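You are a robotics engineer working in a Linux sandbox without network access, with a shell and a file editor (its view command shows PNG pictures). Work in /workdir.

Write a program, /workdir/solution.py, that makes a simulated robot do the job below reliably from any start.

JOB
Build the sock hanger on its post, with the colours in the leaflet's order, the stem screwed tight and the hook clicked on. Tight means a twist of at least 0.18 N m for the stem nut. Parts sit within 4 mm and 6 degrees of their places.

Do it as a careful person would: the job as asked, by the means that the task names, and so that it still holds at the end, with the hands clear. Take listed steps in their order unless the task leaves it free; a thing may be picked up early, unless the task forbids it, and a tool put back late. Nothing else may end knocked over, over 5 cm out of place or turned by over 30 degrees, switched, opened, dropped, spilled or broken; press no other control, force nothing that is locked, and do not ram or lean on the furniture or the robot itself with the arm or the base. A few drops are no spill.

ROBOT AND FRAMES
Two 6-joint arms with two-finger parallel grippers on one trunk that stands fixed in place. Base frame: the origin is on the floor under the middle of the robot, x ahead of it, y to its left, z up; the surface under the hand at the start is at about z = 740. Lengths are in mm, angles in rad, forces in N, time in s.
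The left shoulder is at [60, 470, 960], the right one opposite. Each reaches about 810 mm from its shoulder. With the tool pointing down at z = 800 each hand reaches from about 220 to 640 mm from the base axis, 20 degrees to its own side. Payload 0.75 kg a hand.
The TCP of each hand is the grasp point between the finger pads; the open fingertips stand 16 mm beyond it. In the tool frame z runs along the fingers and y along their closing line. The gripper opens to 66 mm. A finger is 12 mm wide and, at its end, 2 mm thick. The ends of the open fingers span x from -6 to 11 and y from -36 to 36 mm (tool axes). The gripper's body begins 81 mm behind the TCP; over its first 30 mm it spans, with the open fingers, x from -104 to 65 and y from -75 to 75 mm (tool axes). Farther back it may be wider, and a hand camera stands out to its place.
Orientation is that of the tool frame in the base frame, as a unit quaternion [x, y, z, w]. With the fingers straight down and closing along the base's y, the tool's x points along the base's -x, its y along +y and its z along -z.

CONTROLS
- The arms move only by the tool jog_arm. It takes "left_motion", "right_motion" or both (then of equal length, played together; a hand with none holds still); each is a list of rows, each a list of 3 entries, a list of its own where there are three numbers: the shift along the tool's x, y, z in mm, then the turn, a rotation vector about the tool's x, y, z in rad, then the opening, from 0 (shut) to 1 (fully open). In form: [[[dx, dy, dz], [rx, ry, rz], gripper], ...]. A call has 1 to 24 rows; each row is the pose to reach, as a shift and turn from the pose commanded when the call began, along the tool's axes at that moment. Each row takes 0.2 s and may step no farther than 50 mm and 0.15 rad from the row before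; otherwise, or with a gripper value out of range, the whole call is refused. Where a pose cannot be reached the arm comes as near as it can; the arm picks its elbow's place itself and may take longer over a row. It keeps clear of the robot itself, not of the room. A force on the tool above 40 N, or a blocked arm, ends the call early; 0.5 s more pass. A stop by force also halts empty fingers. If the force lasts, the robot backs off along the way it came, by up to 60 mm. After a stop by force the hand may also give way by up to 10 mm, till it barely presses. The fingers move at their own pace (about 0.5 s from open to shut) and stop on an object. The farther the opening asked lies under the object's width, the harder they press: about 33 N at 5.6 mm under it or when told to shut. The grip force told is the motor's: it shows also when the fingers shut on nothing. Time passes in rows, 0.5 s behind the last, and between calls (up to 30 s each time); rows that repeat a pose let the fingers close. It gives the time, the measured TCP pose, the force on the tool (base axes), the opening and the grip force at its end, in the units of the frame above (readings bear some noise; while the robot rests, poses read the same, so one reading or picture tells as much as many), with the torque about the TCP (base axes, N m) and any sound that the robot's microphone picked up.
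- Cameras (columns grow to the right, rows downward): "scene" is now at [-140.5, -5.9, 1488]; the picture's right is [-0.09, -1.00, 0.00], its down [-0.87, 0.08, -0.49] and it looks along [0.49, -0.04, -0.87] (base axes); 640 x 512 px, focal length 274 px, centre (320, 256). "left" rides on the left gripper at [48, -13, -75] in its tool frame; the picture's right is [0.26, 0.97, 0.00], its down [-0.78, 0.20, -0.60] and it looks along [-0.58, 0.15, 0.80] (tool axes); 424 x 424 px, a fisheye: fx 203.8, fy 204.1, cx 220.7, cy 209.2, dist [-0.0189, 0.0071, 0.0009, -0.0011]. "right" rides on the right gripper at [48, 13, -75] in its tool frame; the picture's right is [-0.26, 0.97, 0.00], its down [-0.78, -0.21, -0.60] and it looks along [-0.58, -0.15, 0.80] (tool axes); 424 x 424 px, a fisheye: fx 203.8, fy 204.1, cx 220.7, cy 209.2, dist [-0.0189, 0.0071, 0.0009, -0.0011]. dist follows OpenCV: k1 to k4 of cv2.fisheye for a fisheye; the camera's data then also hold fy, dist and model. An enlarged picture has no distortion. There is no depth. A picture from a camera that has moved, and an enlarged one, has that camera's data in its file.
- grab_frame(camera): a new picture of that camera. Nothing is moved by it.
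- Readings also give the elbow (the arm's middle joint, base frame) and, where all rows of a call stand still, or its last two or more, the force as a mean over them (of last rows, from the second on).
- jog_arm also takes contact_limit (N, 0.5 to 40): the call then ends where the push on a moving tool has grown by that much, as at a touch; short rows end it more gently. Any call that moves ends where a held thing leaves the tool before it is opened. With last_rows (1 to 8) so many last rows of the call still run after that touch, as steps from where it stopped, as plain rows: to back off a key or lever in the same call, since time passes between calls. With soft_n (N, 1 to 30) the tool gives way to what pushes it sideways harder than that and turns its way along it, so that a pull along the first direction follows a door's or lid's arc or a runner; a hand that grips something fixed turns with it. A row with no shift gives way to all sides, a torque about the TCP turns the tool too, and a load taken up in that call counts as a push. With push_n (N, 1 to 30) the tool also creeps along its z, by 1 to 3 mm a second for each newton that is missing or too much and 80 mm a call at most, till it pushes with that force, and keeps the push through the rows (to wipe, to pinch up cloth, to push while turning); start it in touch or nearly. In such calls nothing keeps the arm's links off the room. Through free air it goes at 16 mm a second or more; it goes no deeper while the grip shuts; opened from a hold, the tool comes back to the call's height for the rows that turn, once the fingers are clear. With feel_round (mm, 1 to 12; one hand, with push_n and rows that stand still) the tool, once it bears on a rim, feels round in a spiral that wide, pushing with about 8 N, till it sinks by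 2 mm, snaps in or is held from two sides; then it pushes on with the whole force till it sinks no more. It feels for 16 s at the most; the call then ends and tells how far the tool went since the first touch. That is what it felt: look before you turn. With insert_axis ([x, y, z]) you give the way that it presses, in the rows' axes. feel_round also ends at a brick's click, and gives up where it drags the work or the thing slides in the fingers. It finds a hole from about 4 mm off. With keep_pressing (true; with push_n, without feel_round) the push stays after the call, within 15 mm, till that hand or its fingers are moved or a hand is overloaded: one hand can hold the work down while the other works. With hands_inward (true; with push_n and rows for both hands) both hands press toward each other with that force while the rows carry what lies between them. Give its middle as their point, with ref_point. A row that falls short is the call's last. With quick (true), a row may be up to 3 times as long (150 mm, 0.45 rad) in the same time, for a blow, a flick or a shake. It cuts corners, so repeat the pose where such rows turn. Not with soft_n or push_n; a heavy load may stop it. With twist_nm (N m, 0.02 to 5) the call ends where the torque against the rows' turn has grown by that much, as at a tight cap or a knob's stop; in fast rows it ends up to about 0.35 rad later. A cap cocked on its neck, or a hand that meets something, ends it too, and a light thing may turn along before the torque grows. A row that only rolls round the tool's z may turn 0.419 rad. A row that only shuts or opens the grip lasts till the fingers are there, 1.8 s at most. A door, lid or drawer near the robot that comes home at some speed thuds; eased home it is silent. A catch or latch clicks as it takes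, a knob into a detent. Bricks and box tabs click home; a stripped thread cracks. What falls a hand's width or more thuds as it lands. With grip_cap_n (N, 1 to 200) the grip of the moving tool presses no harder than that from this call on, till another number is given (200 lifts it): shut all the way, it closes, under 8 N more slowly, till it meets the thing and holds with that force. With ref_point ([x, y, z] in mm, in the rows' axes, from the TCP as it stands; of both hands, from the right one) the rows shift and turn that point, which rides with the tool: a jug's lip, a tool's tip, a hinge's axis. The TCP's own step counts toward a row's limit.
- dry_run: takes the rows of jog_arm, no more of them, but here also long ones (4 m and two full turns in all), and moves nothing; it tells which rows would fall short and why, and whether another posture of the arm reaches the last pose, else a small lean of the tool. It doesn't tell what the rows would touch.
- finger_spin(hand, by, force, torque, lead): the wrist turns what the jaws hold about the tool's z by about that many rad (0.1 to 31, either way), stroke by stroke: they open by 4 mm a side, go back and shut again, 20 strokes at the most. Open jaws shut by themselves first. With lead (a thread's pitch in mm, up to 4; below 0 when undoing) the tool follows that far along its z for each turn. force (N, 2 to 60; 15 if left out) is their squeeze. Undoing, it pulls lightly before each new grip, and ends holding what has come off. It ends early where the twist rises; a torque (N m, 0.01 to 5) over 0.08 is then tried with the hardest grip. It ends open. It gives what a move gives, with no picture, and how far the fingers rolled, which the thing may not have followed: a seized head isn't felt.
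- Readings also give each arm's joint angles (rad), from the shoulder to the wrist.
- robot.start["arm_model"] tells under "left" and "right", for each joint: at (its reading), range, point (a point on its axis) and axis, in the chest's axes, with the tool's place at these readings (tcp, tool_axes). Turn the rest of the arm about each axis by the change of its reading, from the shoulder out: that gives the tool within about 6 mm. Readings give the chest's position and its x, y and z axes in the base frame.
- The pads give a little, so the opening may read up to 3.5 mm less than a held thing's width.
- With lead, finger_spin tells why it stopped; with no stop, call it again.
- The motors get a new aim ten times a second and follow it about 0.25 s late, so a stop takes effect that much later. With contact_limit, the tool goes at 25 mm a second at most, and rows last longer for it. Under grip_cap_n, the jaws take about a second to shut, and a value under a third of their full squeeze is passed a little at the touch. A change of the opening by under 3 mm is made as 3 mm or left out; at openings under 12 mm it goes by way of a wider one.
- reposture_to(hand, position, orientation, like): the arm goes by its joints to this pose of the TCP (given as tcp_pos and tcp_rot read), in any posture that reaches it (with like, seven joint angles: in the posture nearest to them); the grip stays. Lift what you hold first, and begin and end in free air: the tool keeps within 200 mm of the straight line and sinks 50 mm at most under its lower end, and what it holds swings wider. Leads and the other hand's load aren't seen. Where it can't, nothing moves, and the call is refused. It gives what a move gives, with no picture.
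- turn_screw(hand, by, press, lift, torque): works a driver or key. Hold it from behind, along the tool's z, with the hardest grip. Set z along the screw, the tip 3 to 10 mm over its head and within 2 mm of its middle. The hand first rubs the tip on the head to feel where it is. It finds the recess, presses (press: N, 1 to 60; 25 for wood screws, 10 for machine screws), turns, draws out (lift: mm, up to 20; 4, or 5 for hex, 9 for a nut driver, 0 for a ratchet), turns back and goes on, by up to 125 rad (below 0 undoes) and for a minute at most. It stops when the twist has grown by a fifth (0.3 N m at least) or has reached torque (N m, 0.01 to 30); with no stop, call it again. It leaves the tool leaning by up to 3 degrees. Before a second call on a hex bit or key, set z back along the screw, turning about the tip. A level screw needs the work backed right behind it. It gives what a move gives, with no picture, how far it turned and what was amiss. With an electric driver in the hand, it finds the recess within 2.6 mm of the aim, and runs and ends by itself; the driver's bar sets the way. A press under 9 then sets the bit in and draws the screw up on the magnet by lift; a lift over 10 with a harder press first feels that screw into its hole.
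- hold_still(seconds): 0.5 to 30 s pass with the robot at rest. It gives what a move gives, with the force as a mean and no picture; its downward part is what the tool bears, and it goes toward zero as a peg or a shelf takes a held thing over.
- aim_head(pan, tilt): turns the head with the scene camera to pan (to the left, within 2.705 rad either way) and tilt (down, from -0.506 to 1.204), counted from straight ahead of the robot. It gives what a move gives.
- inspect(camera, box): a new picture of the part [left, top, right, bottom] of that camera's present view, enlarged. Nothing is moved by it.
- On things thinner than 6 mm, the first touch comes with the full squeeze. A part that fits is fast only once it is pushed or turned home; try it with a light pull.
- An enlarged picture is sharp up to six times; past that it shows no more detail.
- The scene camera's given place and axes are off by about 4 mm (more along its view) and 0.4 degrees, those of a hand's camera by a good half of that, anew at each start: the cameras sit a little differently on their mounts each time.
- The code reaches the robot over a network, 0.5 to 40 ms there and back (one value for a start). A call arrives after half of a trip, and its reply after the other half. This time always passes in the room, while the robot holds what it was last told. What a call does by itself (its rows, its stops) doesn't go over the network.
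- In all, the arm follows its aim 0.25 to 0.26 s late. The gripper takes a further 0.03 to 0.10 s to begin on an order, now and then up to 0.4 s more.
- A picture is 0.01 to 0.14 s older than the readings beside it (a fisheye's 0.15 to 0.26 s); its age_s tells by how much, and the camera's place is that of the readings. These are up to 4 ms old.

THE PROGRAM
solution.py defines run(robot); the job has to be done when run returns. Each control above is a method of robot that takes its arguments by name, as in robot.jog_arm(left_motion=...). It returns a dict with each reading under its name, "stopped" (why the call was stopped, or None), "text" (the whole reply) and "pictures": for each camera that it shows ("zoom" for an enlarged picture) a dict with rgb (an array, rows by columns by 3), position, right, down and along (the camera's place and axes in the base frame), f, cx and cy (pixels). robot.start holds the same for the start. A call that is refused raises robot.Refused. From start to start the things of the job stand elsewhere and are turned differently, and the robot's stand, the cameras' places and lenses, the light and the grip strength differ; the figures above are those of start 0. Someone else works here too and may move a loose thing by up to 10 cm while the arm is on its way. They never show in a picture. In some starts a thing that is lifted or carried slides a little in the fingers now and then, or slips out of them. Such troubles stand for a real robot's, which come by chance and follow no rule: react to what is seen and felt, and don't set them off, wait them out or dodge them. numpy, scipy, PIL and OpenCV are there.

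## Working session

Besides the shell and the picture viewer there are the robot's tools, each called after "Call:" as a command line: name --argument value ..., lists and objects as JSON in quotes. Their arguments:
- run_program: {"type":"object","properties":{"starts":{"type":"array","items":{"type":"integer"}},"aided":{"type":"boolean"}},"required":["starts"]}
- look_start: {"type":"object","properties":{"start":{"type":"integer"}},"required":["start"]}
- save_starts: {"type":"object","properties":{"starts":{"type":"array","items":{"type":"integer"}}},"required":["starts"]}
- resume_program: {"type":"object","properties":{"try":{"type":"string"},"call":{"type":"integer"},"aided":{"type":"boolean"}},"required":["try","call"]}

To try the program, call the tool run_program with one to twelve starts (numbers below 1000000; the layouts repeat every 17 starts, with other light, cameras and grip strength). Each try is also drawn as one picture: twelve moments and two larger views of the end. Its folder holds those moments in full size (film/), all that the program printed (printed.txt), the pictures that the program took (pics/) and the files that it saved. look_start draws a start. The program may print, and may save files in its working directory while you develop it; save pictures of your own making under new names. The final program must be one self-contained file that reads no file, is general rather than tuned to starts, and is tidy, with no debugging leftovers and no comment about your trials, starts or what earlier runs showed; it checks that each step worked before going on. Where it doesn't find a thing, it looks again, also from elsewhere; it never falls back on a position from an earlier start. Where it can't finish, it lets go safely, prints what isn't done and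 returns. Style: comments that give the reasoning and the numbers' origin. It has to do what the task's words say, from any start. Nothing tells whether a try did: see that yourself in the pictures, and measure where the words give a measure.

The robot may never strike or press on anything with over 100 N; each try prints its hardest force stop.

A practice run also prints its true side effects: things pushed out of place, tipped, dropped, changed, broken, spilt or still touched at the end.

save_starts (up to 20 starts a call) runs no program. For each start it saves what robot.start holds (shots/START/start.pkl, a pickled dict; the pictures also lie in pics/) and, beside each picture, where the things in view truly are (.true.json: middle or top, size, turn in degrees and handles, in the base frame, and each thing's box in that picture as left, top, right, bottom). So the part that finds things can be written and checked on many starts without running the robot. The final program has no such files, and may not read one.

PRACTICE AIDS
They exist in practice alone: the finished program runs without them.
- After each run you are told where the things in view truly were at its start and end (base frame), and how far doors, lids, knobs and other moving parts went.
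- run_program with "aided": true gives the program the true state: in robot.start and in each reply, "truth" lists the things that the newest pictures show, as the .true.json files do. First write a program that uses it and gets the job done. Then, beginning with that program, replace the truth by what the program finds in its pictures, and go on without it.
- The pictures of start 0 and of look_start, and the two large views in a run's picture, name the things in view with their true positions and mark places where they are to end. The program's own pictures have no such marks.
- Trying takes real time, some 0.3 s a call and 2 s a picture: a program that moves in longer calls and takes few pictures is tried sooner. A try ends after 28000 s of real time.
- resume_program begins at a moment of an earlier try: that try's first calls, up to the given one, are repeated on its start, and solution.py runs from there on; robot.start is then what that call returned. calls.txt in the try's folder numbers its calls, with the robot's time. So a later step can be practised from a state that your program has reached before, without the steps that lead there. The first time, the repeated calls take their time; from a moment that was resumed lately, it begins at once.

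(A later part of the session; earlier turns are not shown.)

```bash
cd /workdir; cat src/g_grasps.py
```

```text
# ---------------------------------------------------------------------------
# Choosing grasps
# ---------------------------------------------------------------------------

APPROACH = 55.0               # from here the hand looks at a thing, then goes straight to it
PICK_GAP, RELEASE_GAP = 14.0, 8.0     # by how much the fingers are wider than the thing


class Grasp:
    """The tool's pose in a thing's frame, the thing's width there, and what speaks against it."""

    def __init__(self, T, width, cost, mounts):
        self.T, self.width, self.cost = T, width, cost
        self.mounts = mounts                  # whether the thing may be pushed home by it


def pinches(shape, point, closing, approach, width, leans, spins=(0,), depths=(10,), cost=0.0, mounts=True):
    """Grasps across a point: leaning about the closing line, spun about z, the camera to either side.

    depth is how far beyond the TCP the point lies between the fingers; their tips are at 16.
    """
    grasps = []
    for lean, spin, depth, flip in itertools.product(leans, spins, depths, (1, -1)):
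        axes = np.c_[np.cross(closing, approach), closing, approach] * [flip, flip, 1]
        T = rot_z(spin * DEG) @ pose(axes, point) @ rot_y(flip * lean * DEG) @ shift(-3, 0, -depth)
        grasps.append(Grasp(T, width, cost + 0.05 * (depth - min(depths)), mounts))
    free = gripper_clearance(stack(grasps), width + RELEASE_GAP, [(shape, np.eye(4))]) > 0.5
    return [grasp for grasp, ok in zip(grasps, free) if ok]


def stack(grasps):
    return np.array([grasp.T for grasp in grasps])


def arm_grasps():
    """Over the tenon, where a push does not tip the bar; farther out or flat, only to pass it on."""
    bar, grasps = ARMS["blue"], []
    for x, cost in ((3, 0.0), (10, 0.3), (17, 0.7), (25, 1.2)):
        grasps += pinches(bar, (x, 0, 9), EY, -EZ, 12, range(-50, 56, 5), cost=cost)
    for x, cost in ((96, 0.0), (130, 0.3)):
        grasps += pinches(bar, (x, 0, 7), EY, -EZ, 12, range(-60, 61, 15), cost=cost, mounts=False)
    for x, way in itertools.product((40, 96), (EY, -EY)):
        grasps += pinches(bar, (x, 0, 7), EZ, way, 14, range(-30, 31, 15), depths=(13,), cost=1, mounts=False)
    return grasps


# Nut and hook lie with their x or y upright. A grasp from their upper end can stand them up; by
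# the others they are only laid down anew. Where a part is thin, the tool can also lean sideways.
STANDING_LEANS, OTHER_LEANS = range(35, 71, 5), range(80, 151, 10)


def nut_grasps():
    spins = np.arange(156, 205, 6)
    return (pinches(NUT, (0, 0, 33), EY, -EZ, 2 * NUT_RADIUS, STANDING_LEANS, spins, (7, 11))
            + pinches(NUT, (0, 0, 33), EY, -EZ, 2 * NUT_RADIUS, OTHER_LEANS, spins, (7, 11), mounts=False)
            + pinches(NUT, (0, 0, 8), EY, -EZ, 21.8, range(70, 151, 10), range(144, 217, 6), (12,), 0.7, False)
            + pinches(NUT, (0, 0, 61), EY, -EZ, 7.8, range(40, 131, 10), range(130, 231, 10), (12,), 1, False))


def hook_grasps():
    grasps = []
    for up in (1, -1):
        spins = 90 * up + np.arange(-12, 13, 6)
        grasps += pinches(HOOK, (0, 0, 12), EY, -EZ, 2 * CAP_RADIUS, STANDING_LEANS, spins, (11, 13))
        grasps += pinches(HOOK, (0, 0, 12), EY, -EZ, 2 * CAP_RADIUS, OTHER_LEANS, spins, (11, 13), mounts=False)
        for angle, (leans, depth) in itertools.product(np.arange(50, 281, 15) * DEG, (
                ((-15, 0, 15), 13.5), ((-30, 30), 15), ((-55, -42, 42, 55), 16.5))):
            out = np.array([np.sin(angle), 0, -np.cos(angle)])
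            grasps += pinches(HOOK, LOOP_MIDDLE * EZ + LOOP_RADIUS * out, out, up * EY, 2 * WIRE_RADIUS,
                              leans, depths=(depth,), cost=1.5, mounts=False)
    return grasps


ARM_GRASPS, NUT_GRASPS, HOOK_GRASPS = arm_grasps(), nut_grasps(), hook_grasps()
DISC_GRASPS = pinches(DISC, (0, 0, 13), EY, -EZ, 2 * DISC_BOSS, range(0, 51, 10), range(0, 360, 12))
SCREW_GRASPS = pinches(NUT, (0, 0, 36), EY, -EZ, 2 * NUT_RADIUS, range(20, 56, 5), depths=(9,))


def bearings(point, spins, leans, width=0):
    """Poses in which the fingers, this far apart, bear on a point with the lowest edge of their tips."""
    return [Grasp(tool_at(point, spin * DEG, lean * DEG) @ shift(-8, 0, -16), width, lean / 100, False)
            for spin in spins for lean in leans]


ARM_POKES = bearings([1, 0, BAR_TOP], range(0, 360, 15), range(0, 51, 10))
DISC_POKES = [poke for a in range(0, 360, 45) for poke in bearings(polar(10, a * DEG, DISC_TOP), [a + 180], (10, 30, 50))]
# The fingers pinch the hook's wire, the loop between them, and stand on the shoulder of its cap.
SHOULDER_GRASPS = [grasp for a in (-15, 0, 15, 165, 180, 195)
                   for grasp in bearings(polar(3, a * DEG, CAP_TOP), [a], range(40, 66, 5), 2 * WIRE_RADIUS)]


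def strain(hand, stages):
    """The cost of going through these stages (first axis) of tool poses; infinite if it can't."""
    q = hand.joints_for(stages)
    room = hand.room(stages).min(0)
    smooth = np.abs(np.diff(q, axis=0, prepend=q[:1])).max((0, -1)) < 0.9
    # A nearly straight elbow or wrist has to turn far for a small correction.
    cost = 4 * np.maximum(0.25 - room, 0) + np.maximum(0.6 - q[..., 4].min(0), 0)
    return np.where((room > 0.02) & smooth, cost, np.inf)


def crowding(hand, costs, stages, widths, obstacles):
    """Adds to the finite costs what nearness to obstacles at these stages costs."""
    least = np.where(np.isfinite(costs), 30.0, 0)
    for width, tools in itertools.product(np.unique(widths), stages):
        which = (least > 0.3) & (widths == width)
        if which.any():
            least[which] = np.minimum(least[which], hand_clearance(hand, tools[which], width, obstacles))
    return costs + np.where(least > 0.3, 0.2 * np.maximum(5 - least, 0) + 0.01 * (30 - least), np.inf)


def pick_costs(hand, T, grasps, obstacles):
    """For each grasp, the cost of taking a thing at T and lifting it."""
    tools = T @ stack(grasps)
    stages = np.array([tools @ shift(z=-APPROACH), tools, shift(z=30) @ tools])
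    costs = strain(hand, stages) + [grasp.cost for grasp in grasps]
    widths = np.array([grasp.width + PICK_GAP for grasp in grasps])
    # A fingertip may brush the table: the soft arm gives way by a few millimetres at 2 N.
    obstacles = [(shape, shift(z=-4 * (shape is FURNITURE)) @ at) for shape, at in obstacles]
    return crowding(hand, costs, stages[1::-1], widths, obstacles)


class Seat:
    """Where a part belongs. Each way is a list of the part's poses on its way in, up to its release."""

    def __init__(self, T, ways, handicaps, mouth, references):
        self.T, self.ways, self.handicaps = T, T @ np.array(ways), np.array(handicaps, float)
        self.mouth = mouth                    # how high the part stands when it rests on the rim
        self.references = references          # the things that show the cameras where the seat is

    def costs(self, hand, grasps, obstacles, slack=-0.3):
        """By way and grasp, the cost of mounting the part and drawing the hand back.

        To save time, a way is left out unless it promises to come within slack of the grasp's best.
        """
        tools = np.swapaxes(self.ways, 0, 1)[:, :, None] @ stack(grasps)
        stages = np.concatenate([tools, tools[-1:] @ shift(z=-25)])
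        hopes = self.handicaps[:, None] + [grasp.cost if grasp.mounts else np.inf for grasp in grasps]
        possible = np.isfinite(hopes) & (hand.room(tools[0]) > 0)
        hopes[~possible] = np.inf
        hopes[possible] += strain(hand, stages[:, possible])
        costs, each = np.full(hopes.shape, np.inf), np.arange(len(grasps))
        widths = np.array([grasp.width + RELEASE_GAP for grasp in grasps])
        for way in np.argsort(hopes, 0):
            hope = np.where(hopes[way, each] < costs.min(0) + slack, hopes[way, each], np.inf)
            costs[way, each] = crowding(hand, hope, stages[:, way, each][[-2, -1, 1]], widths, obstacles)
        return costs


HANDOVER_GAP = 16.0           # the least that the two grippers stay apart


def plan_handover(world, giver, gives, give_costs, take_costs, obstacles):
    """The cheapest way to pass a peg arm to the other hand: (cost, give, take, the arm's pose, approach)."""
    taker, edge = world.other(giver), world.hub.T[0, 3] - TABLE_FRONT
    give_costs = give_costs + [10.0 * (grasp.mounts and len(gives) > 1) for grasp in gives]
    best = [np.argsort(costs)[:min(60, np.isfinite(costs).sum())] for costs in (give_costs, take_costs)]
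    if not len(best[0]) or not len(best[1]):
        return None
    gives, takes = [gives[k] for k in best[0]], [ARM_GRASPS[k] for k in best[1]]
    offered, taken = stack(gives), stack(takes)
    backs = np.array([np.eye(4)] + [shift(*APPROACH * unit([x, 0, -1])) for x in (0, 1, -1)])
    apart = np.array([gripper_clearance(taken[:, None] @ backs, takes[0].width + PICK_GAP, [(gripper_shape(24), T)])
                      for T in offered])
    # The taker comes straight on where it can, else aslant from the side away from the giver.
    back = 1 + np.argmax(apart[..., 1:] - [0, 4, 4], -1)
    apart = np.minimum(apart[..., 0], np.take_along_axis(apart, back[..., None], -1)[..., 0])
    pairs = np.add.outer(give_costs[best[0]], take_costs[best[1]])
    pairs += np.where(apart > HANDOVER_GAP, 0.05 * (30 - apart) + 0.3 * (back > 1), np.inf)
    # They meet above the hanger, well beyond the table's edge, with the thing as upright as may be.
    choices = list(itertools.product(edge + np.array([30, 85, 140]), (-80, 0, 80), range(0, 360, 15),
                                     (0, 25, -25), (0, 45, -45, 90, -90)))
    x, y, yaw, pitch, roll = np.array(choices, float).T
    meetings = rot_z(yaw * DEG) @ rot_y(pitch * DEG) @ rot_x(roll * DEG)
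    meetings[:, :3, 3] = np.c_[x, y, 0 * x + 985] - meetings[:, :3, :3] @ offered[:, :3, 3].mean(0) / 2
    ease = [np.array([strain(hand, meetings @ np.array([T, T @ shift(z=-APPROACH)])[:, None]) for T in tools])
            for hand, tools in ((giver, offered), (taker, taken))]
    total = pairs[..., None] + ease[0][:, None] + ease[1] + (np.abs(pitch) + np.abs(roll)) / 60 + 2 * (x < edge + 60)
    for k in np.argsort(total, None)[:60]:
        i, j, m = np.unravel_index(k, total.shape)
        if not np.isfinite(total[i, j, m]):
            break
        tools = meetings[m] @ offered[i], meetings[m] @ taken[j]
        if taker.room(tools[1] @ backs[back[i, j]]) > 0 and all(
                hand_clearance(hand, T[None], 30, obstacles + arm_bodies(mate, U, 24))[0] > HANDOVER_GAP - 2
                for hand, T, mate, U in ((giver, tools[0], taker, tools[1]), (taker, tools[1], giver, tools[0]))):
            return total[i, j, m], gives[i], takes[j], meetings[m], backs[back[i, j]]
    return None


def cornered(corner, tilt, inset, z):
    """A peg arm's pose in its seat's frame, tipped both ways so that one corner of its tenon is lowest.

    corner gives the signs of its x and y. It lies inset from both walls, and z above the hub's top.
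    """
    x, y = corner
    place = shift(x * (SOCKET_HALF - inset), y * (SOCKET_HALF - inset), z)
    return place @ rot_y(x * tilt) @ rot_x(-y * tilt) @ shift(-x * BAR_HALF, -y * BAR_HALF, TENON)


def arm_seat(world, angle):
    """The tenon has 0.5 mm of play and no chamfer, and the arm is placed to about 1 mm.

    So it goes in corner first: that corner dips into the socket 4 mm clear of the walls (1.8 mm
    deep at 12 degrees), is drawn into the socket's corner, and is set upright against both walls.
    Fingers that would meet the hub's boss let go with the tenon half in.
    """
    ways, handicaps = [], []
    for corner, tilt, proud in itertools.product(itertools.product((-1, 1), repeat=2), (12, 8), (0, 10)):
        inset = tilt / 4 + 1
        ways.append([cornered(corner, share * tilt * DEG, *place) for share, place in (
            (1, (inset, 14)), (1, (inset, 3)), (1, (inset, -8)), (1, (-4, -8)), (0, (-4, -7)), (0, (-1, -12)))]
            + [shift(z=proud)])
        handicaps.append(0.1 * proud + 0.2 * (12 - tilt) + 0.1 * corner[0])
    return Seat(world.hub.T @ rot_z(angle) @ shift(SOCKET_RADIUS), ways, handicaps, TENON, [world.hub])


def peg_seat(world, level, top, proud, references):
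    """A seat on a round peg that reaches from level to top above the hub; the part may be turned any way.

    It slides on by itself until it stands proud by so much.
    """
    mouth = top - level
    ways = [[rot_z(spin) @ shift(z=z) for z in (mouth + 12, mouth + 3, mouth - 9, proud)] for spin in ALL_ROUND]
    return Seat(world.hub.T @ shift(z=level), ways, 0 * ALL_ROUND, mouth, references)
```

```bash
cd /workdir; cat src/h_handling.py
```

```text
# ---------------------------------------------------------------------------
# Picking up, passing from hand to hand, letting go
# ---------------------------------------------------------------------------

class Plan:
    """Which hand picks a thing up by which grasp, and where it lays it down if it cannot mount it so."""

    def __init__(self, cost, hand, grasp, spot=None):
        self.cost, self.hand, self.grasp, self.spot = cost, hand, grasp, spot


def plan_for(world, thing, seat, coming=()):
    """The cheapest plan that brings a thing into a hand that can mount it; None if there is none.

    coming are obstacles that are not there yet. Only a peg arm is long enough to change hands;
    if once is not enough, it is taken as it best can be, and passed to and fro.
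    """
    obstacles, grasps = world.standing(thing) + list(coming), thing.grasps
    picks = {hand: pick_costs(hand, thing.T, grasps, obstacles) for hand in world.hands}
    mounts = {hand: seat.costs(hand, grasps, obstacles).min(0) for hand in world.hands}

    def cheapest(costs):
        return [Plan(costs(hand).min(), hand, grasps[costs(hand).argmin()])
                for hand in world.hands if np.isfinite(costs(hand)).any()]

    plans = cheapest(lambda hand: picks[hand] + mounts[hand])
    if not plans and thing in world.arms:
        for hand in world.hands:
            found = plan_handover(world, hand, grasps, picks[hand], mounts[world.other(hand)], obstacles)
            plans += [Plan(found[0] + 2, hand, found[1])] if found else []
        plans = plans or cheapest(lambda hand: picks[hand] + 20)
    return min(plans, key=lambda plan: plan.cost, default=None)


def free_spots(world, obstacles):
    """Places on the table with room for a part, clear of the star and the table's edges, and that room."""
    grid = np.array(list(itertools.product(np.arange(90 - TABLE_FRONT, 200, 25),
                                           np.arange(90 - TABLE_SIDE, TABLE_SIDE - 89, 25), [0])))
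    spots = grid[np.linalg.norm(grid, axis=1) > STAR_RADIUS + 75] + [*world.hub.T[:2, 3], TABLE + 12]
    room = clearance(spots[:, None], 0, obstacles[1:], 130)
    return spots[room > 70], room[room > 70]


def laid_flat(thing, T):
    """T moved so that the thing's middle is at x = y = 0, and it hangs a millimetre above the table."""
    centre = apply(T, middle(thing.shape))
    return shift(-centre[0], -centre[1], TABLE + 1 - apply(T, thing.shape.corners)[:, 2].min()) @ T


def plan_relay(world, thing, seat, coming=()):
    """The plan to lay a thing on a free spot from where the same hand can later take it to its seat.

    Failing that, a spot where it is at least easy to pick up again will do.
    """
    now, plans = world.standing(thing), []
    later, centre = now + list(coming), apply(thing.T, middle(thing.shape))
    flat, (spots, room) = laid_flat(thing, thing.T), free_spots(world, later)
    for hand in world.hands:
        picks = pick_costs(hand, thing.T, thing.grasps, now)
        best = np.argsort(picks)[:min(60, np.isfinite(picks).sum())]
        if not len(best):
            continue
        mounts = seat.costs(hand, thing.grasps, later).min(0)
        able = np.isfinite(mounts)
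        # A lying part is best taken from its upper end, so that end should point at the shoulder.
        out = spots - shoulder(hand.side)
        offs = np.array([0] if thing.shape is DISC else [0, 30, -30, 60, -60, 90, -90]) * DEG
        turns = heading(out)[:, None] + offs - heading(centre - shoulder(hand.side) if thing.shape is DISC
                                                       else -thing.T[:3, 2])
        effort = (np.linalg.norm(spots - centre, axis=1) / 600 + (130 - room) / 40)[:, None]
        effort = effort + np.abs(offs) / 2 + np.abs(wrap(turns)) / 4
        tried = 0
        for i, j in zip(*np.unravel_index(np.argsort(effort, None), effort.shape)):
            T = shift(*spots[i, :2]) @ rot_z(turns[i, j]) @ flat
            lays = picks[best] + pick_costs(hand, T, [thing.grasps[k] for k in best], now)
            if np.isfinite(lays).any():
                again = pick_costs(hand, T, thing.grasps, later)
                cost = lays.min() + effort[i, j] + 2 * min((again + mounts)[able].min(initial=np.inf), again.min() + 5)
                plans.append(Plan(cost, hand, thing.grasps[best[lays.argmin()]], spot=T))
                tried += 1
                if tried >= 12 and min(plan.cost for plan in plans) < 10 or tried == 60:
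                    break
    return min(plans, key=lambda plan: plan.cost, default=None)


def middle(shape):
    return (shape.corners.min(0) + shape.corners.max(0)) / 2


def sight(world, hand, thing, T, front, mm, deg):
    """Go to the pose front and find a thing that is thought to be at T. Returns its pose or None.

    It may be off by mm along the base's axes and by deg about its own. One picture tells the
    distance badly, so the hand also looks from beside, on its way there.
    """
    mate, marks = world.other(hand), apply(T, thing.shape.corners)
    steps = np.array(list(itertools.product((25, 0, -25, -50), (55, -55, 35, -35), (10, -10, -45))))
    asides = front @ np.array([shift(*step) for step in steps])
    costs = strain(hand, asides[None]) + np.linalg.norm(asides[:, :3, 3] - hand.at[:3, 3], axis=1) / 300
    costs += (55 - np.abs(steps[:, 1])) / 20
    costs += [3 * gripper_shape(round(hand.opening)).blocks(hand.eye[:3, 3], apply(inv(aside), marks), 2).mean()
              for aside in asides]
    costs[hand_clearance(hand, asides, hand.opening, world.standing() + world.bodies(mate)) < 15] = np.inf
    views = []
    for tool in [asides[costs.argmin()], front] if np.isfinite(costs).any() else [front]:
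        world.go(hand, tool)
        views.insert(0, hand.look(marks, 20))
    if len(views) == 1:                                   # then its known height has to tell the distance
        mm = np.multiply(mm, [1, 1, 0.1])
    cov = spread(mm, 0) + spread(0, deg, T @ shift(*middle(thing.shape)), T[:3, 3])
    fit = locate(thing.shape, T, cov, views, world.standing(thing)[1:] + [mate.gripper], 2.5 * np.max(mm))
    for view in views: note('sight', view=pack(view), T=fit.T, guess=T, name=thing.name)  # DEV
    say('sight', thing.name, len(views), '%.2f' % fit.score, fmt(gap(T, fit.T)))  # DEV
    return fit.T if fit.score > FOUND else None


def close_on(hand, thing, T, grasp):
    """Go straight to the grasp of a thing at T, and shut the fingers on it."""
    target = T @ grasp.T
    hand.follow(hand.line(target, 12))
    hand.settle(target, 1.0, 2)
    # The fingers draw the thing into their middle plane and square to their faces.
    slip = gap(inv(grasp.T), inv(hand.at) @ T)
    pinch = nudged(inv(grasp.T), slip * [1, 0, 1, 0, 0, 0])
    hand.grip(0)
    say('close', hand.name, 'width %.1f' % hand.width, fmt(slip))  # DEV
    if not hand.shut_on(grasp.width):
        hand.grip(grasp.width + PICK_GAP)
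        hand.follow(hand.line(hand.at @ shift(z=-APPROACH), 12))
        return None
    return pinch


def pick(world, thing, planner):
    """Pick a thing up by the planner's plan, made anew if the thing is not where it was."""
    for _ in range(6):
        if thing.T is None:
            find(world, thing)
        plan, planned = planner(), thing.T
        if plan is None:
            raise Trouble(f"no hand can get at the {thing.name}")
        hand, grasp = plan.hand, plan.grasp
        say('plan', thing.name, hand.name, gname(grasp), '%.1f' % plan.cost, '' if plan.spot is None else plan.spot[:2, 3])  # DEV
        hand.opening = grasp.width + PICK_GAP
        # What lies on the table may lie partly on the board, and so aslant. A round part's spin is no matter.
        turns = [1, 1, 4] if thing.racked else [5, 5, 0.01 if thing.shape in (DISC, NUT) else 5]
        T = sight(world, hand, thing, planned, planned @ grasp.T @ shift(z=-APPROACH), [6, 6, 3], turns)
        if T is None:
            find(world, thing)
            continue
        world.move(thing, T)
        moved = gap(planned @ grasp.T, T @ grasp.T)
        if (norm(moved[:3]) > 15 or norm(moved[3:]) > 12 * DEG
                or np.isinf(pick_costs(hand, T, [grasp], world.standing(thing))[0])):
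            continue
        hand.follow(hand.line(T @ grasp.T @ shift(z=-25), 15))
        thing.held = close_on(hand, thing, T, grasp)
        if thing.held is not None:
            hand.load, hand.grasp, thing.T, thing.lay, thing.plan = thing, grasp, None, T, plan
            return hand.follow(hand.line(shift(z=32) @ hand.at, 8))
    raise Trouble(f"the {thing.name} could not be picked up")


def let_go(hand):
    """Open the fingers a little and draw them back along themselves, as far as the arm allows."""
    hand.grip(min(hand.width + 1.5 + RELEASE_GAP, FULL_OPENING))
    hand.load = None
    path = hand.line(hand.at @ shift(z=-APPROACH), 12)
    hand.follow(path[:max(2, int(np.cumprod(joint_room(path) > -0.1).sum()))])


def hand_over(world, giver, seat):
    """Pass a peg arm to the other hand: by a grasp that can mount it or, failing that, by any.

    The giver holds it at a meeting place; the other hand looks at it there and takes it.
    """
    taker, thing, obstacles = world.other(giver), giver.load, world.standing()
    for costs in (seat.costs(taker, ARM_GRASPS, obstacles).min(0),
                  np.array([grasp.cost + 2 * grasp.mounts for grasp in ARM_GRASPS])):
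        found = plan_handover(world, giver, [giver.grasp], np.zeros(1), costs, obstacles)
        if found:
            break
    else:
        raise Trouble(f"the other hand cannot take the {thing.name}")
    take, meeting, back = found[2:]
    say('pass', taker.name, gname(take), '%.1f' % found[0])  # DEV
    world.go(giver, meeting @ giver.grasp.T)
    for _ in range(3):
        T = giver.at @ thing.held
        taker.opening = take.width + PICK_GAP
        T = sight(world, taker, thing, T, T @ take.T @ back, 4, 2.5)
        if T is None:
            continue
        taker.follow(taker.line(T @ take.T @ nudged(np.eye(4), 0.5 * gap(np.eye(4), back)), 15))
        held = close_on(taker, thing, T, take)
        if held is not None:
            taker.load, taker.grasp, thing.held = thing, take, held
            return let_go(giver)
    raise Trouble(f"the {thing.name} could not be passed from hand to hand")


def lay_down(world, hand, T):
    """Set the load down at T, which is a millimetre above the table."""
    thing = hand.load
    target = T @ inv(thing.held)
    world.go(hand, shift(z=30) @ target)
    hand.follow(hand.line(shift(z=-1.5) @ target, 6))
    thing.T = shift(z=-1) @ T
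    let_go(hand)


def set_aside(world, hand):
    """Lay the load, the way up that it lay before, on the nearest free spot that the hand can reach."""
    thing, obstacles = hand.load, world.standing()
    spots, grasp = free_spots(world, obstacles)[0], Grasp(inv(thing.held), hand.grasp.width, 0, False)
    for spot in spots[np.argsort(np.linalg.norm(spots - hand.at[:3, 3], axis=1))]:
        poses = shift(*spot[:2]) @ rot_z(ALL_ROUND[::2]) @ laid_flat(thing, thing.lay)
        costs = [pick_costs(hand, T, [grasp], obstacles)[0] for T in poses]
        if min(costs) < 2:
            return lay_down(world, hand, poses[np.argmin(costs)])
    raise Trouble(f"there is no place to set the {thing.name} down")


def fetch(world, thing, seat):
    """Bring a thing into a hand that can mount it, passing it on or laying it down anew if need be."""
    for _ in range(8):
        hand = world.holder(thing)
        if hand is None:
            pick(world, thing, lambda: plan_for(world, thing, seat) or plan_relay(world, thing, seat))
        elif np.isfinite(seat.costs(hand, [hand.grasp], world.standing())).any():
            return hand
        elif thing in world.arms:
            hand_over(world, hand, seat)
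        elif thing.plan.spot is not None:
            lay_down(world, hand, thing.plan.spot)
        else:
            set_aside(world, hand)
    raise Trouble(f"the {thing.name} cannot be taken so that it can be mounted")


def clear_away(world, thing, seat):
    """Move a loose part that would be hard to get at under or beside the finished star."""
    star = [(ARMS["blue"], arm_seat(world, k * 45 * DEG).T) for k in range(8)]
    if world.holder(thing):
        set_aside(world, world.holder(thing))
    if thing.T is None:
        find(world, thing)
    away = norm((apply(thing.T, middle(thing.shape)) - seat.T[:3, 3])[:2])
    if away < STAR_RADIUS + 130:
        later = plan_for(world, thing, seat, star) if away > STAR_RADIUS + 40 else None
        if (later is None or later.cost > 1.5) and plan_relay(world, thing, seat, star):
            pick(world, thing, lambda: plan_relay(world, thing, seat, star))
            lay_down(world, thing.plan.hand, thing.plan.spot)


# ---------------------------------------------------------------------------
# Measuring a held part against its seat, with the idle hand as a second eye
# ---------------------------------------------------------------------------

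def watch(world, hand, thing, parts, tools):
    """Bring the idle hand to where it sees a thing from the side, as it and the tool take these poses."""
    idle = world.other(hand)
    marks = apply(parts[0], thing.shape.skin[np.linalg.norm(thing.shape.skin, axis=1) < 26])
    spot = marks.mean(0)
    # The spot lies straight ahead of the camera, so the idle hand's own fingers do not hide it.
    choices = np.array(list(itertools.product(range(0, 360, 15), (15, 25, 35, 45), (200, 240, 290), (0, 90, -90))))
    around, above, far, roll = choices.T
    poses = shift(*spot) @ rot_z(around * DEG) @ rot_y((90 + above) * DEG) @ rot_z(roll * DEG)
    poses[:, :3, 3] -= poses[:, :3, 2] * far[:, None] + poses[:, :3, :3] @ idle.eye[:3, 3]
    costs = strain(idle, poses[None]) + np.abs(idle.joints_for(poses) - idle.joints).max(1) / 4
    costs += np.abs(poses[:, :3, 2] @ unit(spot - apply(tools[0], hand.eye[:3, 3]))) + far / 200 + above / 60
    if thing.shape in ARMS.values():          # a bar shows its pitch from the side only
        costs += 1.5 * np.abs(poses[:, :3, 2] @ parts[0][:3, 0])
    working = [body for T in tools for body in arm_bodies(hand, T, hand.width)]
    obstacles = world.standing() + working + [(thing.shape, T) for T in parts]
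    best = np.argsort(costs)[:min(150, np.isfinite(costs).sum())]
    best = best[hand_clearance(idle, poses[best], idle.width, obstacles) > 22]
    for k in best:
        eye = apply(poses[k], idle.eye[:3, 3])
        costs[k] += 4 * np.any([shape.blocks(apply(inv(T), eye), apply(inv(T), marks))
                                for shape, T in world.standing(thing)[1:] + working[:1]], 0).mean()
        if thing.shape.colour == "white":     # it hardly shows against the leaflet or the bright room
            behind = eye + (marks - eye) * (eye[2] - TABLE) / np.maximum(eye[2] - marks[:, 2:], 1)
            sheet = inv(world.leaflet.T)
            costs[k] += 2 * (LEAFLET.blocks(apply(sheet, eye), apply(sheet, behind), 15)
                             | (np.abs(behind[:, 1]) > TABLE_SIDE)).mean()
    if not take_post(world, idle, poses[best[np.argsort(costs[best])]]):
        raise Trouble(f"there is no place from which to watch the {thing.name}")


def take_post(world, idle, posts):
    """Go to the first of these poses that can be reached, and keep those that look another way."""
    idle.leave()
    for _ in range(2 * (len(posts) > 0)):
        for post in posts[:5]:
            path = world.route(idle, post)
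            if path is not None:
                say('watch %.0f %.0f' % (heading(post[:3, 2]) / DEG % 360, np.arcsin(-post[2, 2]) / DEG))  # DEV
                idle.follow(path)
                idle.posts = [T for T in posts if angle_between(T[:3, 2], post[:3, 2]) > 18 * DEG]
                return True
        world.park(idle)
    return False


def fit_to_seat(world, hand, thing, seat, views, part):
    """Find from both hands' pictures where they and a part truly are, as counted from its seat.

    A part in the fingers can slide along them and tip about their closing line; one that was let
    go in its seat may stand too high. Returns how well the watching hand made out the part (0 if
    it did not find the seat), the part's pose as the hands count it so far, and both hands' nudges.
    """
    idle, held, centre, base = world.other(hand), thing is hand.load, seat.T[:3, 3], seat.references[0]
    own, mate = hand.gripper, idle.gripper
    covs = [spread(3, 1.2), spread(3, 1.2), spread([2, 0.7, 2], [0.7, 3, 0.7], hand.at @ shift(z=10), centre)
            if held else spread([0.7, 0.7, 4], [1, 2, 2], part, centre)]
    start = np.zeros((3, 6))
    for k, view in enumerate(views):
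        hiders = world.standing(thing, base)[1:] + [own, mate, (thing.shape, part)]
        seen = locate(base.shape, base.T, covs[k], [view], hiders, 8, 2)
        start[k] = -gap(shift(*centre), seen.T @ inv(base.T) @ shift(*centre)) * (seen.score > FAINT)
    references = [(ref.shape, ref.T, [0, 0, 0]) for ref in seat.references]
    hiders = [(*own, [1, 0, 0]), (*mate, [0, 1, 0])]
    hiders += [(*body, [0, 0, 0]) for body in world.standing(thing, *seat.references)[1:]]
    shapes = [thing.shape] + ([GLARING_ARMS[thing.shape.colour]] if thing in world.arms else [])
    x, shares, counts = max((adjust([(shape, part, [int(held), 0, 1])] + references, hiders,
                                    list(zip(views, ([1, 0, 0], [0, 1, 0]))), covs, centre, start, (16, 8, 4, 2, 1.2))
                             for shape in shapes), key=lambda fit: fit[1][0, 1])
    pooled = (shares * counts)[1:].sum(0) / (counts[1:].sum(0) + 5)
    for k, view in enumerate(views):  # DEV
        note('measure', view=pack(view), x=x, held=held, part=part, centre=centre, name=thing.name, k=k, own=own[1], mate=mate[1], widths=(hand.width, idle.width), things=[(t.name, t.T) for t in world.things if t is not thing], refs=[r.name for r in seat.references])  # DEV
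    say('measure', np.r_[shares[0], pooled], np.r_[counts[0], counts[1:].sum(0)].astype(int), 'tool', fmt(x[0]), 'part', fmt(x[2]))  # DEV
    return shares[0, 1] * (pooled[1] > FAINT), nudged(part, x[2], centre), x[:2]


def slid_load(world, hand, view):
    """The pose that suits a picture best, for a load that may have slid or tipped far in the fingers."""
    thing, pinch = hand.load, hand.at @ shift(z=10)
    hiders = world.standing()[1:] + [hand.gripper]
    guesses = pinch @ rot_y(np.arange(-36, 37, 12) * DEG) @ shift(z=-10) @ thing.held
    fit = max((locate(thing.shape, T, spread([6, 2, 6], [1, 6, 1], pinch, T[:3, 3]), [view], hiders, 16, 2)
               for T in guesses), key=lambda fit: fit.score * min(fit.points, 60))
    slip = gap(thing.held, inv(hand.at) @ fit.T)
    say('slid', '%.2f' % fit.score, fit.points, fmt(slip))  # DEV
    return hand.at @ nudged(thing.held, slip * [1, 0, 1, 0, 1, 0])


def measure(world, hand, thing, seat):
    """Fit a part to its seat, from other sides too if need be. Returns whether that worked."""
    idle, held, base = world.other(hand), thing is hand.load, seat.references[0]
    skin, top = thing.shape.skin, base.shape.skin[base.shape.skin[:, 2] > -1]
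    for posts_left in (2, 1, 0):
        world.link.call("hold_still", seconds=0.5)        # the pictures are up to 0.26 s old
        part = hand.at @ thing.held if held else thing.T
        points = np.vstack([apply(part, skin[np.linalg.norm(skin, axis=1) < 45]), apply(base.T, top)])
        views = [hand.look(points, 6), idle.look(points, 6)]
        fits = [fit_to_seat(world, hand, thing, seat, views, part)]
        if held and fits[0][0] < FOUND + 0.05:
            fits.append(fit_to_seat(world, hand, thing, seat, views, slid_load(world, hand, views[1])))
        score, part, nudges = max(fits, key=lambda fit: fit[0])
        if score > (FAINT if thing.shape.colour == "white" else FOUND):
            break
        if not posts_left or not take_post(world, idle, idle.posts):
            return False
    if held:
        thing.held = inv(hand.at) @ part
    else:
        thing.T = part
    for eye, nudge in zip((hand, idle), nudges):
        eye.fix = nudged(eye.fix, nudge, seat.T[:3, 3])
    return True
```

```bash
cd /workdir; cat src/i_mounting.py src/j_job.py
```

```text
# ---------------------------------------------------------------------------
# Mounting the parts
# ---------------------------------------------------------------------------

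def height(seat, T):
    return float((inv(seat.T) @ T)[2, 3])


def present(world, hand, seat, attempt=0):
    """Hold the load over its seat, with the other hand watching. Returns the way in, another at each attempt."""
    thing, mate = hand.load, world.other(hand)
    costs = seat.costs(hand, [hand.grasp], world.standing(), 1.0)[:, 0]
    ways = seat.ways[np.argsort(costs)[:max(1, (costs < costs.min() + 0.9).sum())]]
    way = ways[attempt % len(ways)]
    say('way', np.argsort(costs)[attempt % len(ways)], np.sort(costs)[:len(ways)])  # DEV
    tools = way @ inv(thing.held)
    if norm((mate.at - seat.T)[:3, 3]) < 170:
        world.park(mate)
    world.go(hand, tools[0])
    watch(world, hand, thing, way[[0, -1]], np.array([tools[0], tools[-1], tools[-1] @ shift(z=-APPROACH)]))
    return way


def take_aim(world, hand, seat, part):
    """Measure and correct until the load hangs at this pose, just clear of its seat."""
    thing = hand.load
    for _ in range(4):
        if not measure(world, hand, thing, seat):
            raise Trouble(f"the cameras do not find the {thing.name} over its seat")
        slip = gap(hand.grasp.T, inv(thing.held))
        if norm(slip[:3]) > 8 or norm(slip[3:]) > 8 * DEG:    # the way in was chosen for another grasp
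            hand.grasp = Grasp(inv(thing.held), hand.grasp.width, 0, hand.grasp.mounts)
            raise Trouble(f"the {thing.name} has slid in the fingers")
        target = part @ inv(thing.held)
        off = norm(gap(hand.at @ thing.held, part)[:3])
        if off > 3:
            hand.follow(hand.line(target, 6))
        hand.settle(target, 0.6)
        if off < 3:
            break


def drive(hand, path):
    """Go along a path of joint angles in touch with the work."""
    stopped = hand.play(hand.leading(path)[0])
    if stopped:
        raise Trouble(f"the {hand.name} arm was stopped: {stopped}")


def press(hand, start, *tools):
    """Go slowly through these poses. The arm is soft: 3 mm too far presses with 2 N."""
    drive(hand, np.vstack([hand.line(T, 2, before) for before, T in zip((start,) + tools, tools)]))


def insert(world, hand, seat):
    """Lead the load into its seat, as far as it goes with a light push."""
    thing = hand.load

    def caught():
        return measure(world, hand, thing, seat) and height(seat, hand.at @ thing.held) < seat.mouth - 5

    for attempt in range(5):
        way = present(world, hand, seat, attempt)
        take_aim(world, hand, seat, way[1])
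        press(hand, *way[1:-1] @ inv(thing.held))
        say('  deep', fmt(gap(np.eye(4), inv(seat.T) @ hand.at @ thing.held)))  # DEV
        if caught():
            break
        if thing not in world.arms:                       # a round hole can be found by feel
            hand.relax()
            hand.send([hand.commanded()] * 2, push_n=6, feel_round=3, insert_axis=(-hand.commanded()[2, :3]).tolist())
            say('  felt', hand.link.reply['text'][-300:])  # DEV
            if caught():
                break
        hand.follow(hand.line(way[0] @ inv(thing.held), 6))
    else:
        raise Trouble(f"the {thing.name} does not go into its place")
    press(hand, hand.at, shift(z=-4) @ way[-1] @ inv(thing.held))
    thing.mounted = True
    thing.T = shift(z=max(0.0, height(seat, hand.at @ thing.held)) - height(seat, way[-1])) @ way[-1]


def come_over(world, thing, seat, grasps):
    """Bring the best suited hand 12 mm above one of these grasps of a mounted part, and measure there.

    Returns the hand and the grasp.
    """
    costs = [pick_costs(hand, thing.T, grasps, world.standing(thing)) for hand in world.hands]
    h, k = np.unravel_index(np.argmin(costs), np.shape(costs))
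    if np.isinf(costs[h][k]):
        raise Trouble(f"no hand can get at the {thing.name} in its place")
    hand, grasp = world.hands[h], grasps[k]
    above = shift(z=12) @ thing.T @ grasp.T
    world.park(world.other(hand))
    hand.opening = grasp.width and grasp.width + PICK_GAP
    world.go(hand, above @ shift(z=-30))
    hand.follow(hand.line(above, 10))
    watch(world, hand, thing, thing.T[None], np.array([above, thing.T @ grasp.T, above @ shift(z=-APPROACH)]))
    measure(world, hand, thing, seat)
    hand.settle(shift(z=12) @ thing.T @ grasp.T, 1.0)
    return hand, grasp


def seen_home(world, hand, thing, seat, tolerance):
    seen = measure(world, hand, thing, seat)
    say('  seated', thing.name, seen, fmt(gap(np.eye(4), inv(seat.T) @ thing.T)))  # DEV
    return seen and height(seat, thing.T) < tolerance


def press_home(world, hand, thing, seat):
    """A bar or disc that stands proud would hold the nut up: press it down with shut fingertips."""
    if hand.load is thing:
        let_go(hand)
    pokes, tolerance = (DISC_POKES, 2.0) if thing is world.disc else (ARM_POKES, 1.2)
    for overshoot in (6, 10, 16):
        if seen_home(world, hand, thing, seat, tolerance):
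            return
        hand = come_over(world, thing, seat, pokes)[0]
        above = hand.at
        press(hand, above, shift(z=-12 - height(seat, thing.T) - overshoot) @ above)
        hand.follow(hand.line(above @ shift(z=-25), 10))
    if not seen_home(world, hand, thing, seat, tolerance):
        raise Trouble(f"the {thing.name} is not all the way down")


PITCH, THREAD = 1.25, 8.0     # an M8 thread; the nut takes it up over the last 8 mm
TIGHT = 0.18 + 0.05           # the twist asked for (N m), and what a reading of it may be off
STROKE_STEP = 8 * DEG         # just under the most that one row may turn


def plan_stroke(world, nut):
    """The hand and the tool's poses for the longest clockwise stroke round the nut.

    No hand reaches the nut from straight above, so the tool leans and swings round it.
    """
    turns, best = np.arange(2 * np.pi, -2 * np.pi, -STROKE_STEP), (None, [])
    for hand, grasp in itertools.product(world.hands, SCREW_GRASPS):
        tools = nut.T @ rot_z(turns) @ grasp.T
        q = hand.joints_for(tools)
        able = (hand.room(tools) > 0.08) & (hand.room(tools @ shift(z=-40)) > -0.05) & (q[:, 4] > 0.4)
        able[1:] &= np.abs(np.diff(q, axis=0)).max(1) < 0.45
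        able[able] = hand_clearance(hand, tools[able], grasp.width + 18, world.standing(nut)) > 6
        for ok, run in itertools.groupby(range(len(turns)), able.item):
            run = list(run)
            if ok and len(run) > len(best[1]):
                best = hand, tools[run]
    if len(best[1]) < 5:
        raise Trouble("no hand can turn the stem nut")
    return best


def stroke(hand, tools, steps):
    """Swing through the tool's poses in so many steps, and give the torque about the vertical after each.

    It bears down a little, so that the thread takes.
    """
    for part in np.array_split(hand.joints_for(shift(z=-2) @ tools[1:]), steps):
        drive(hand, part)
        yield hand.told("wrist_torque")[2]


def screw_tight(world, hand, nut, seat):
    """Screw the nut down stroke by stroke, the last of them in small steps, until it is tight."""
    if hand.load is nut:
        let_go(hand)
    left = height(seat, nut.T) if measure(world, hand, nut, seat) else 0.0
    nut.T = seat.T @ shift(z=THREAD / 2)
    hand, tools = plan_stroke(world, nut)
    steps, wide = len(tools) - 1, 2 * NUT_RADIUS + 18
    lead = PITCH * steps * STROKE_STEP / (2 * np.pi)
    world.park(world.other(hand))
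    hand.opening = wide
    world.go(hand, tools[0] @ shift(z=-40))
    hand.follow(hand.line(tools[0], 10))
    say('stroke', hand.name, len(tools), 'lean %.0f' % (angle_between(tools[0][:3, 2], -EZ) / DEG), 'left %.1f' % left)  # DEV
    # The torque that is read has the joints' friction in it, alike in every stroke. An empty stroke tells it.
    frictions = list(stroke(hand, tools, steps))
    say('  frictions', np.array(frictions))  # DEV
    for _ in range(int((THREAD + 3) / lead)):
        drive(hand, hand.joints_for(tools[-2::-1]))
        hand.settle(tools[0], 1.5, 1)
        hand.grip(0)
        if not hand.shut_on(2 * NUT_RADIUS):
            raise Trouble("the fingers missed the stem nut")
        left, twists = left - lead, [0.0]
        idle = frictions if left < 1 else frictions[-1:]
        for torque, friction in zip(stroke(hand, tools, len(idle)), idle):
            twists.append(torque - friction)
            if min(twists[-2:]) > TIGHT:                  # two readings, since one alone may be a stray
                break
        say('  twists %.1f' % left, np.array(twists[1:]), hand.width, (hand.at - tools[-1])[:3, 3])  # DEV
        hand.grip(wide)
        if min(twists[-2:]) > TIGHT:
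            break
    else:
        raise Trouble("the stem nut does not come tight")
    nut.T = seat.T
    hand.follow(hand.line(hand.at @ shift(z=-30), 10))
    watch(world, hand, nut, nut.T[None], hand.at[None])
    if not seen_home(world, hand, nut, seat, 2.0):
        raise Trouble("the stem nut is not down on the disc")
    nut.T = seat.T
    print(f"The stem nut is down, and tightened with {twists[-1]:.2f} N m.")


def push_until_click(hand, seat, give):
    """Push down ever harder, until the click or until the fingers have slid by give mm; then let go."""
    q, z = hand.joints, hand.at[2, 3]
    for force in range(6, 31, 3):                         # a push fit takes 5 to about 25 N
        stopped = hand.bear(q, -force * EZ, seat.T[:3, 3])
        say('  push', force, hand.at[:3, 3] - hand.pose_at(q)[:3, 3], hand.told('force'), hand.width)  # DEV
        if stopped or hand.link.reply.get("heard") or hand.at[2, 3] < z - give:
            break
    hand.relax()
    let_go(hand)


def click_on(world, hand, hook, seat):
    """A pinch on the cap slides at about 20 N. If that is too little, the fingers stand on the cap."""
    def clicked():
        return seen_home(world, hand, hook, seat, 2.0) and "snap" in world.link.heard

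    if hand.load is hook:
        push_until_click(hand, seat, 3.5)
    if not clicked():
        hand, grasp = come_over(world, hook, seat, SHOULDER_GRASPS)
        hand.follow(hand.line(shift(z=2) @ hook.T @ grasp.T, 5))
        hand.grip(0)
        press(hand, hand.at, shift(z=-5) @ hand.at)
        push_until_click(hand, seat, 8)
        if not clicked():
            raise Trouble("the hook has not clicked on")


# ---------------------------------------------------------------------------
# The job, and getting over mishaps
# ---------------------------------------------------------------------------

MISHAPS = (Trouble, ValueError, IndexError, cv2.error)    # a picture without the thing can upset a fit


def regroup(world):
    """After a mishap: note what has left the fingers, and get both hands clear of the work."""
    world.link.call("hold_still", seconds=1)
    for hand in world.hands:
        if hand.load and hand.shut_on(hand.grasp.width) and not hand.load.mounted:
            hand.follow(hand.line(raised(hand, hand.at, 25), 8))
        else:
            let_go(hand)
    for hand in world.hands:
        if hand.load is None:
            world.park(hand)


def persist(world, step, *arguments):
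    """Do a step, and after a mishap take it up again from the state that things are then in."""
    for tries in range(5, -1, -1):
        try:
            for hand in world.hands:
                hand.leave()
            if tries < 5:
                regroup(world)
            return step(world, *arguments)
        except MISHAPS as trouble:
            say('TROUBLE', trouble, '' if isinstance(trouble, Trouble) else traceback.format_exc()); snap(world, 'trouble')  # DEV
            if not tries:
                raise
            print(f"Trying again, since {trouble}.")


def mount(world, thing, seat, finish):
    """Bring a part into its seat, unless it is there already, and finish it off."""
    hand = world.hands[0]
    if not thing.mounted:
        hand = fetch(world, thing, seat)
        world.link.heard = ""
        insert(world, hand, seat)
    finish(world, hand, thing, seat)
    snap(world, thing.name + ' done')  # DEV


def pair_off(world, colour, angle):
    """Both arms of a colour, each with the socket that it is the easier to bring to."""
    arms = [arm for arm in world.arms if arm.shape is ARMS[colour]]
    seats = [arm_seat(world, angle + turn) for turn in (0, np.pi)]
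    for arm in arms:
        if arm.T is None:
            find(world, arm)

    def cost(order):
        plans = [plan_for(world, arm, seat) for arm, seat in zip(arms, order)]
        return sum(plan.cost if plan else 100 for plan in plans)

    return zip(arms, min((seats, seats[::-1]), key=cost))


def top_parts(world):
    """Disc, nut and hook in the leaflet's order, each with its seat and what finishes it off."""
    hub, disc, nut, level = world.hub, world.disc, world.nut, BOSS_TOP + DISC_TOP
    return [(disc, peg_seat(world, BOSS_TOP, STUD_TOP, 0, [hub, *world.arms]), press_home),
            (nut, peg_seat(world, level, STUD_TOP, THREAD, [disc, hub]), screw_tight),
            (world.hook, peg_seat(world, level + NUT_COLLAR, level + NUT_TOP, 2, [nut, disc]), click_on)]


def build(world, done):
    colours = persist(world, survey)
    snap(world, 'surveyed', colours=colours)  # DEV
    for thing, seat, _ in top_parts(world):
        persist(world, clear_away, thing, seat)
    for colour, angle in colours:
        for arm, seat in persist(world, pair_off, colour, angle):
            persist(world, mount, arm, seat, press_home)
            done.append(arm)
    for thing, seat, finish in top_parts(world):
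        persist(world, mount, thing, seat, finish)
        done.append(thing)


def withdraw(world):
    """Set down whatever is still held, and take both hands away."""
    if any(hand.load for hand in world.hands):
        regroup(world)
    for hand in world.hands:
        if hand.load:
            set_aside(world, hand)
    for hand in world.hands:
        world.park(hand)


def run(robot):
    robot = Counted(robot)  # DEV
    world, done = World(robot), []
    WORLD.append(world)  # DEV
    for step, arguments in ((build, [done]), (functools.partial(persist, step=withdraw), [])):
        try:
            step(world, *arguments)
        except MISHAPS as trouble:
            print(f"Giving up, since {trouble}.")
    missing = [thing.name for thing in (*world.arms, world.disc, world.nut, world.hook) if thing not in done]
    print("Not done: " + ", ".join(missing) if missing else "The sock hanger is built.")
    say('END', missing); save()  # DEV
```

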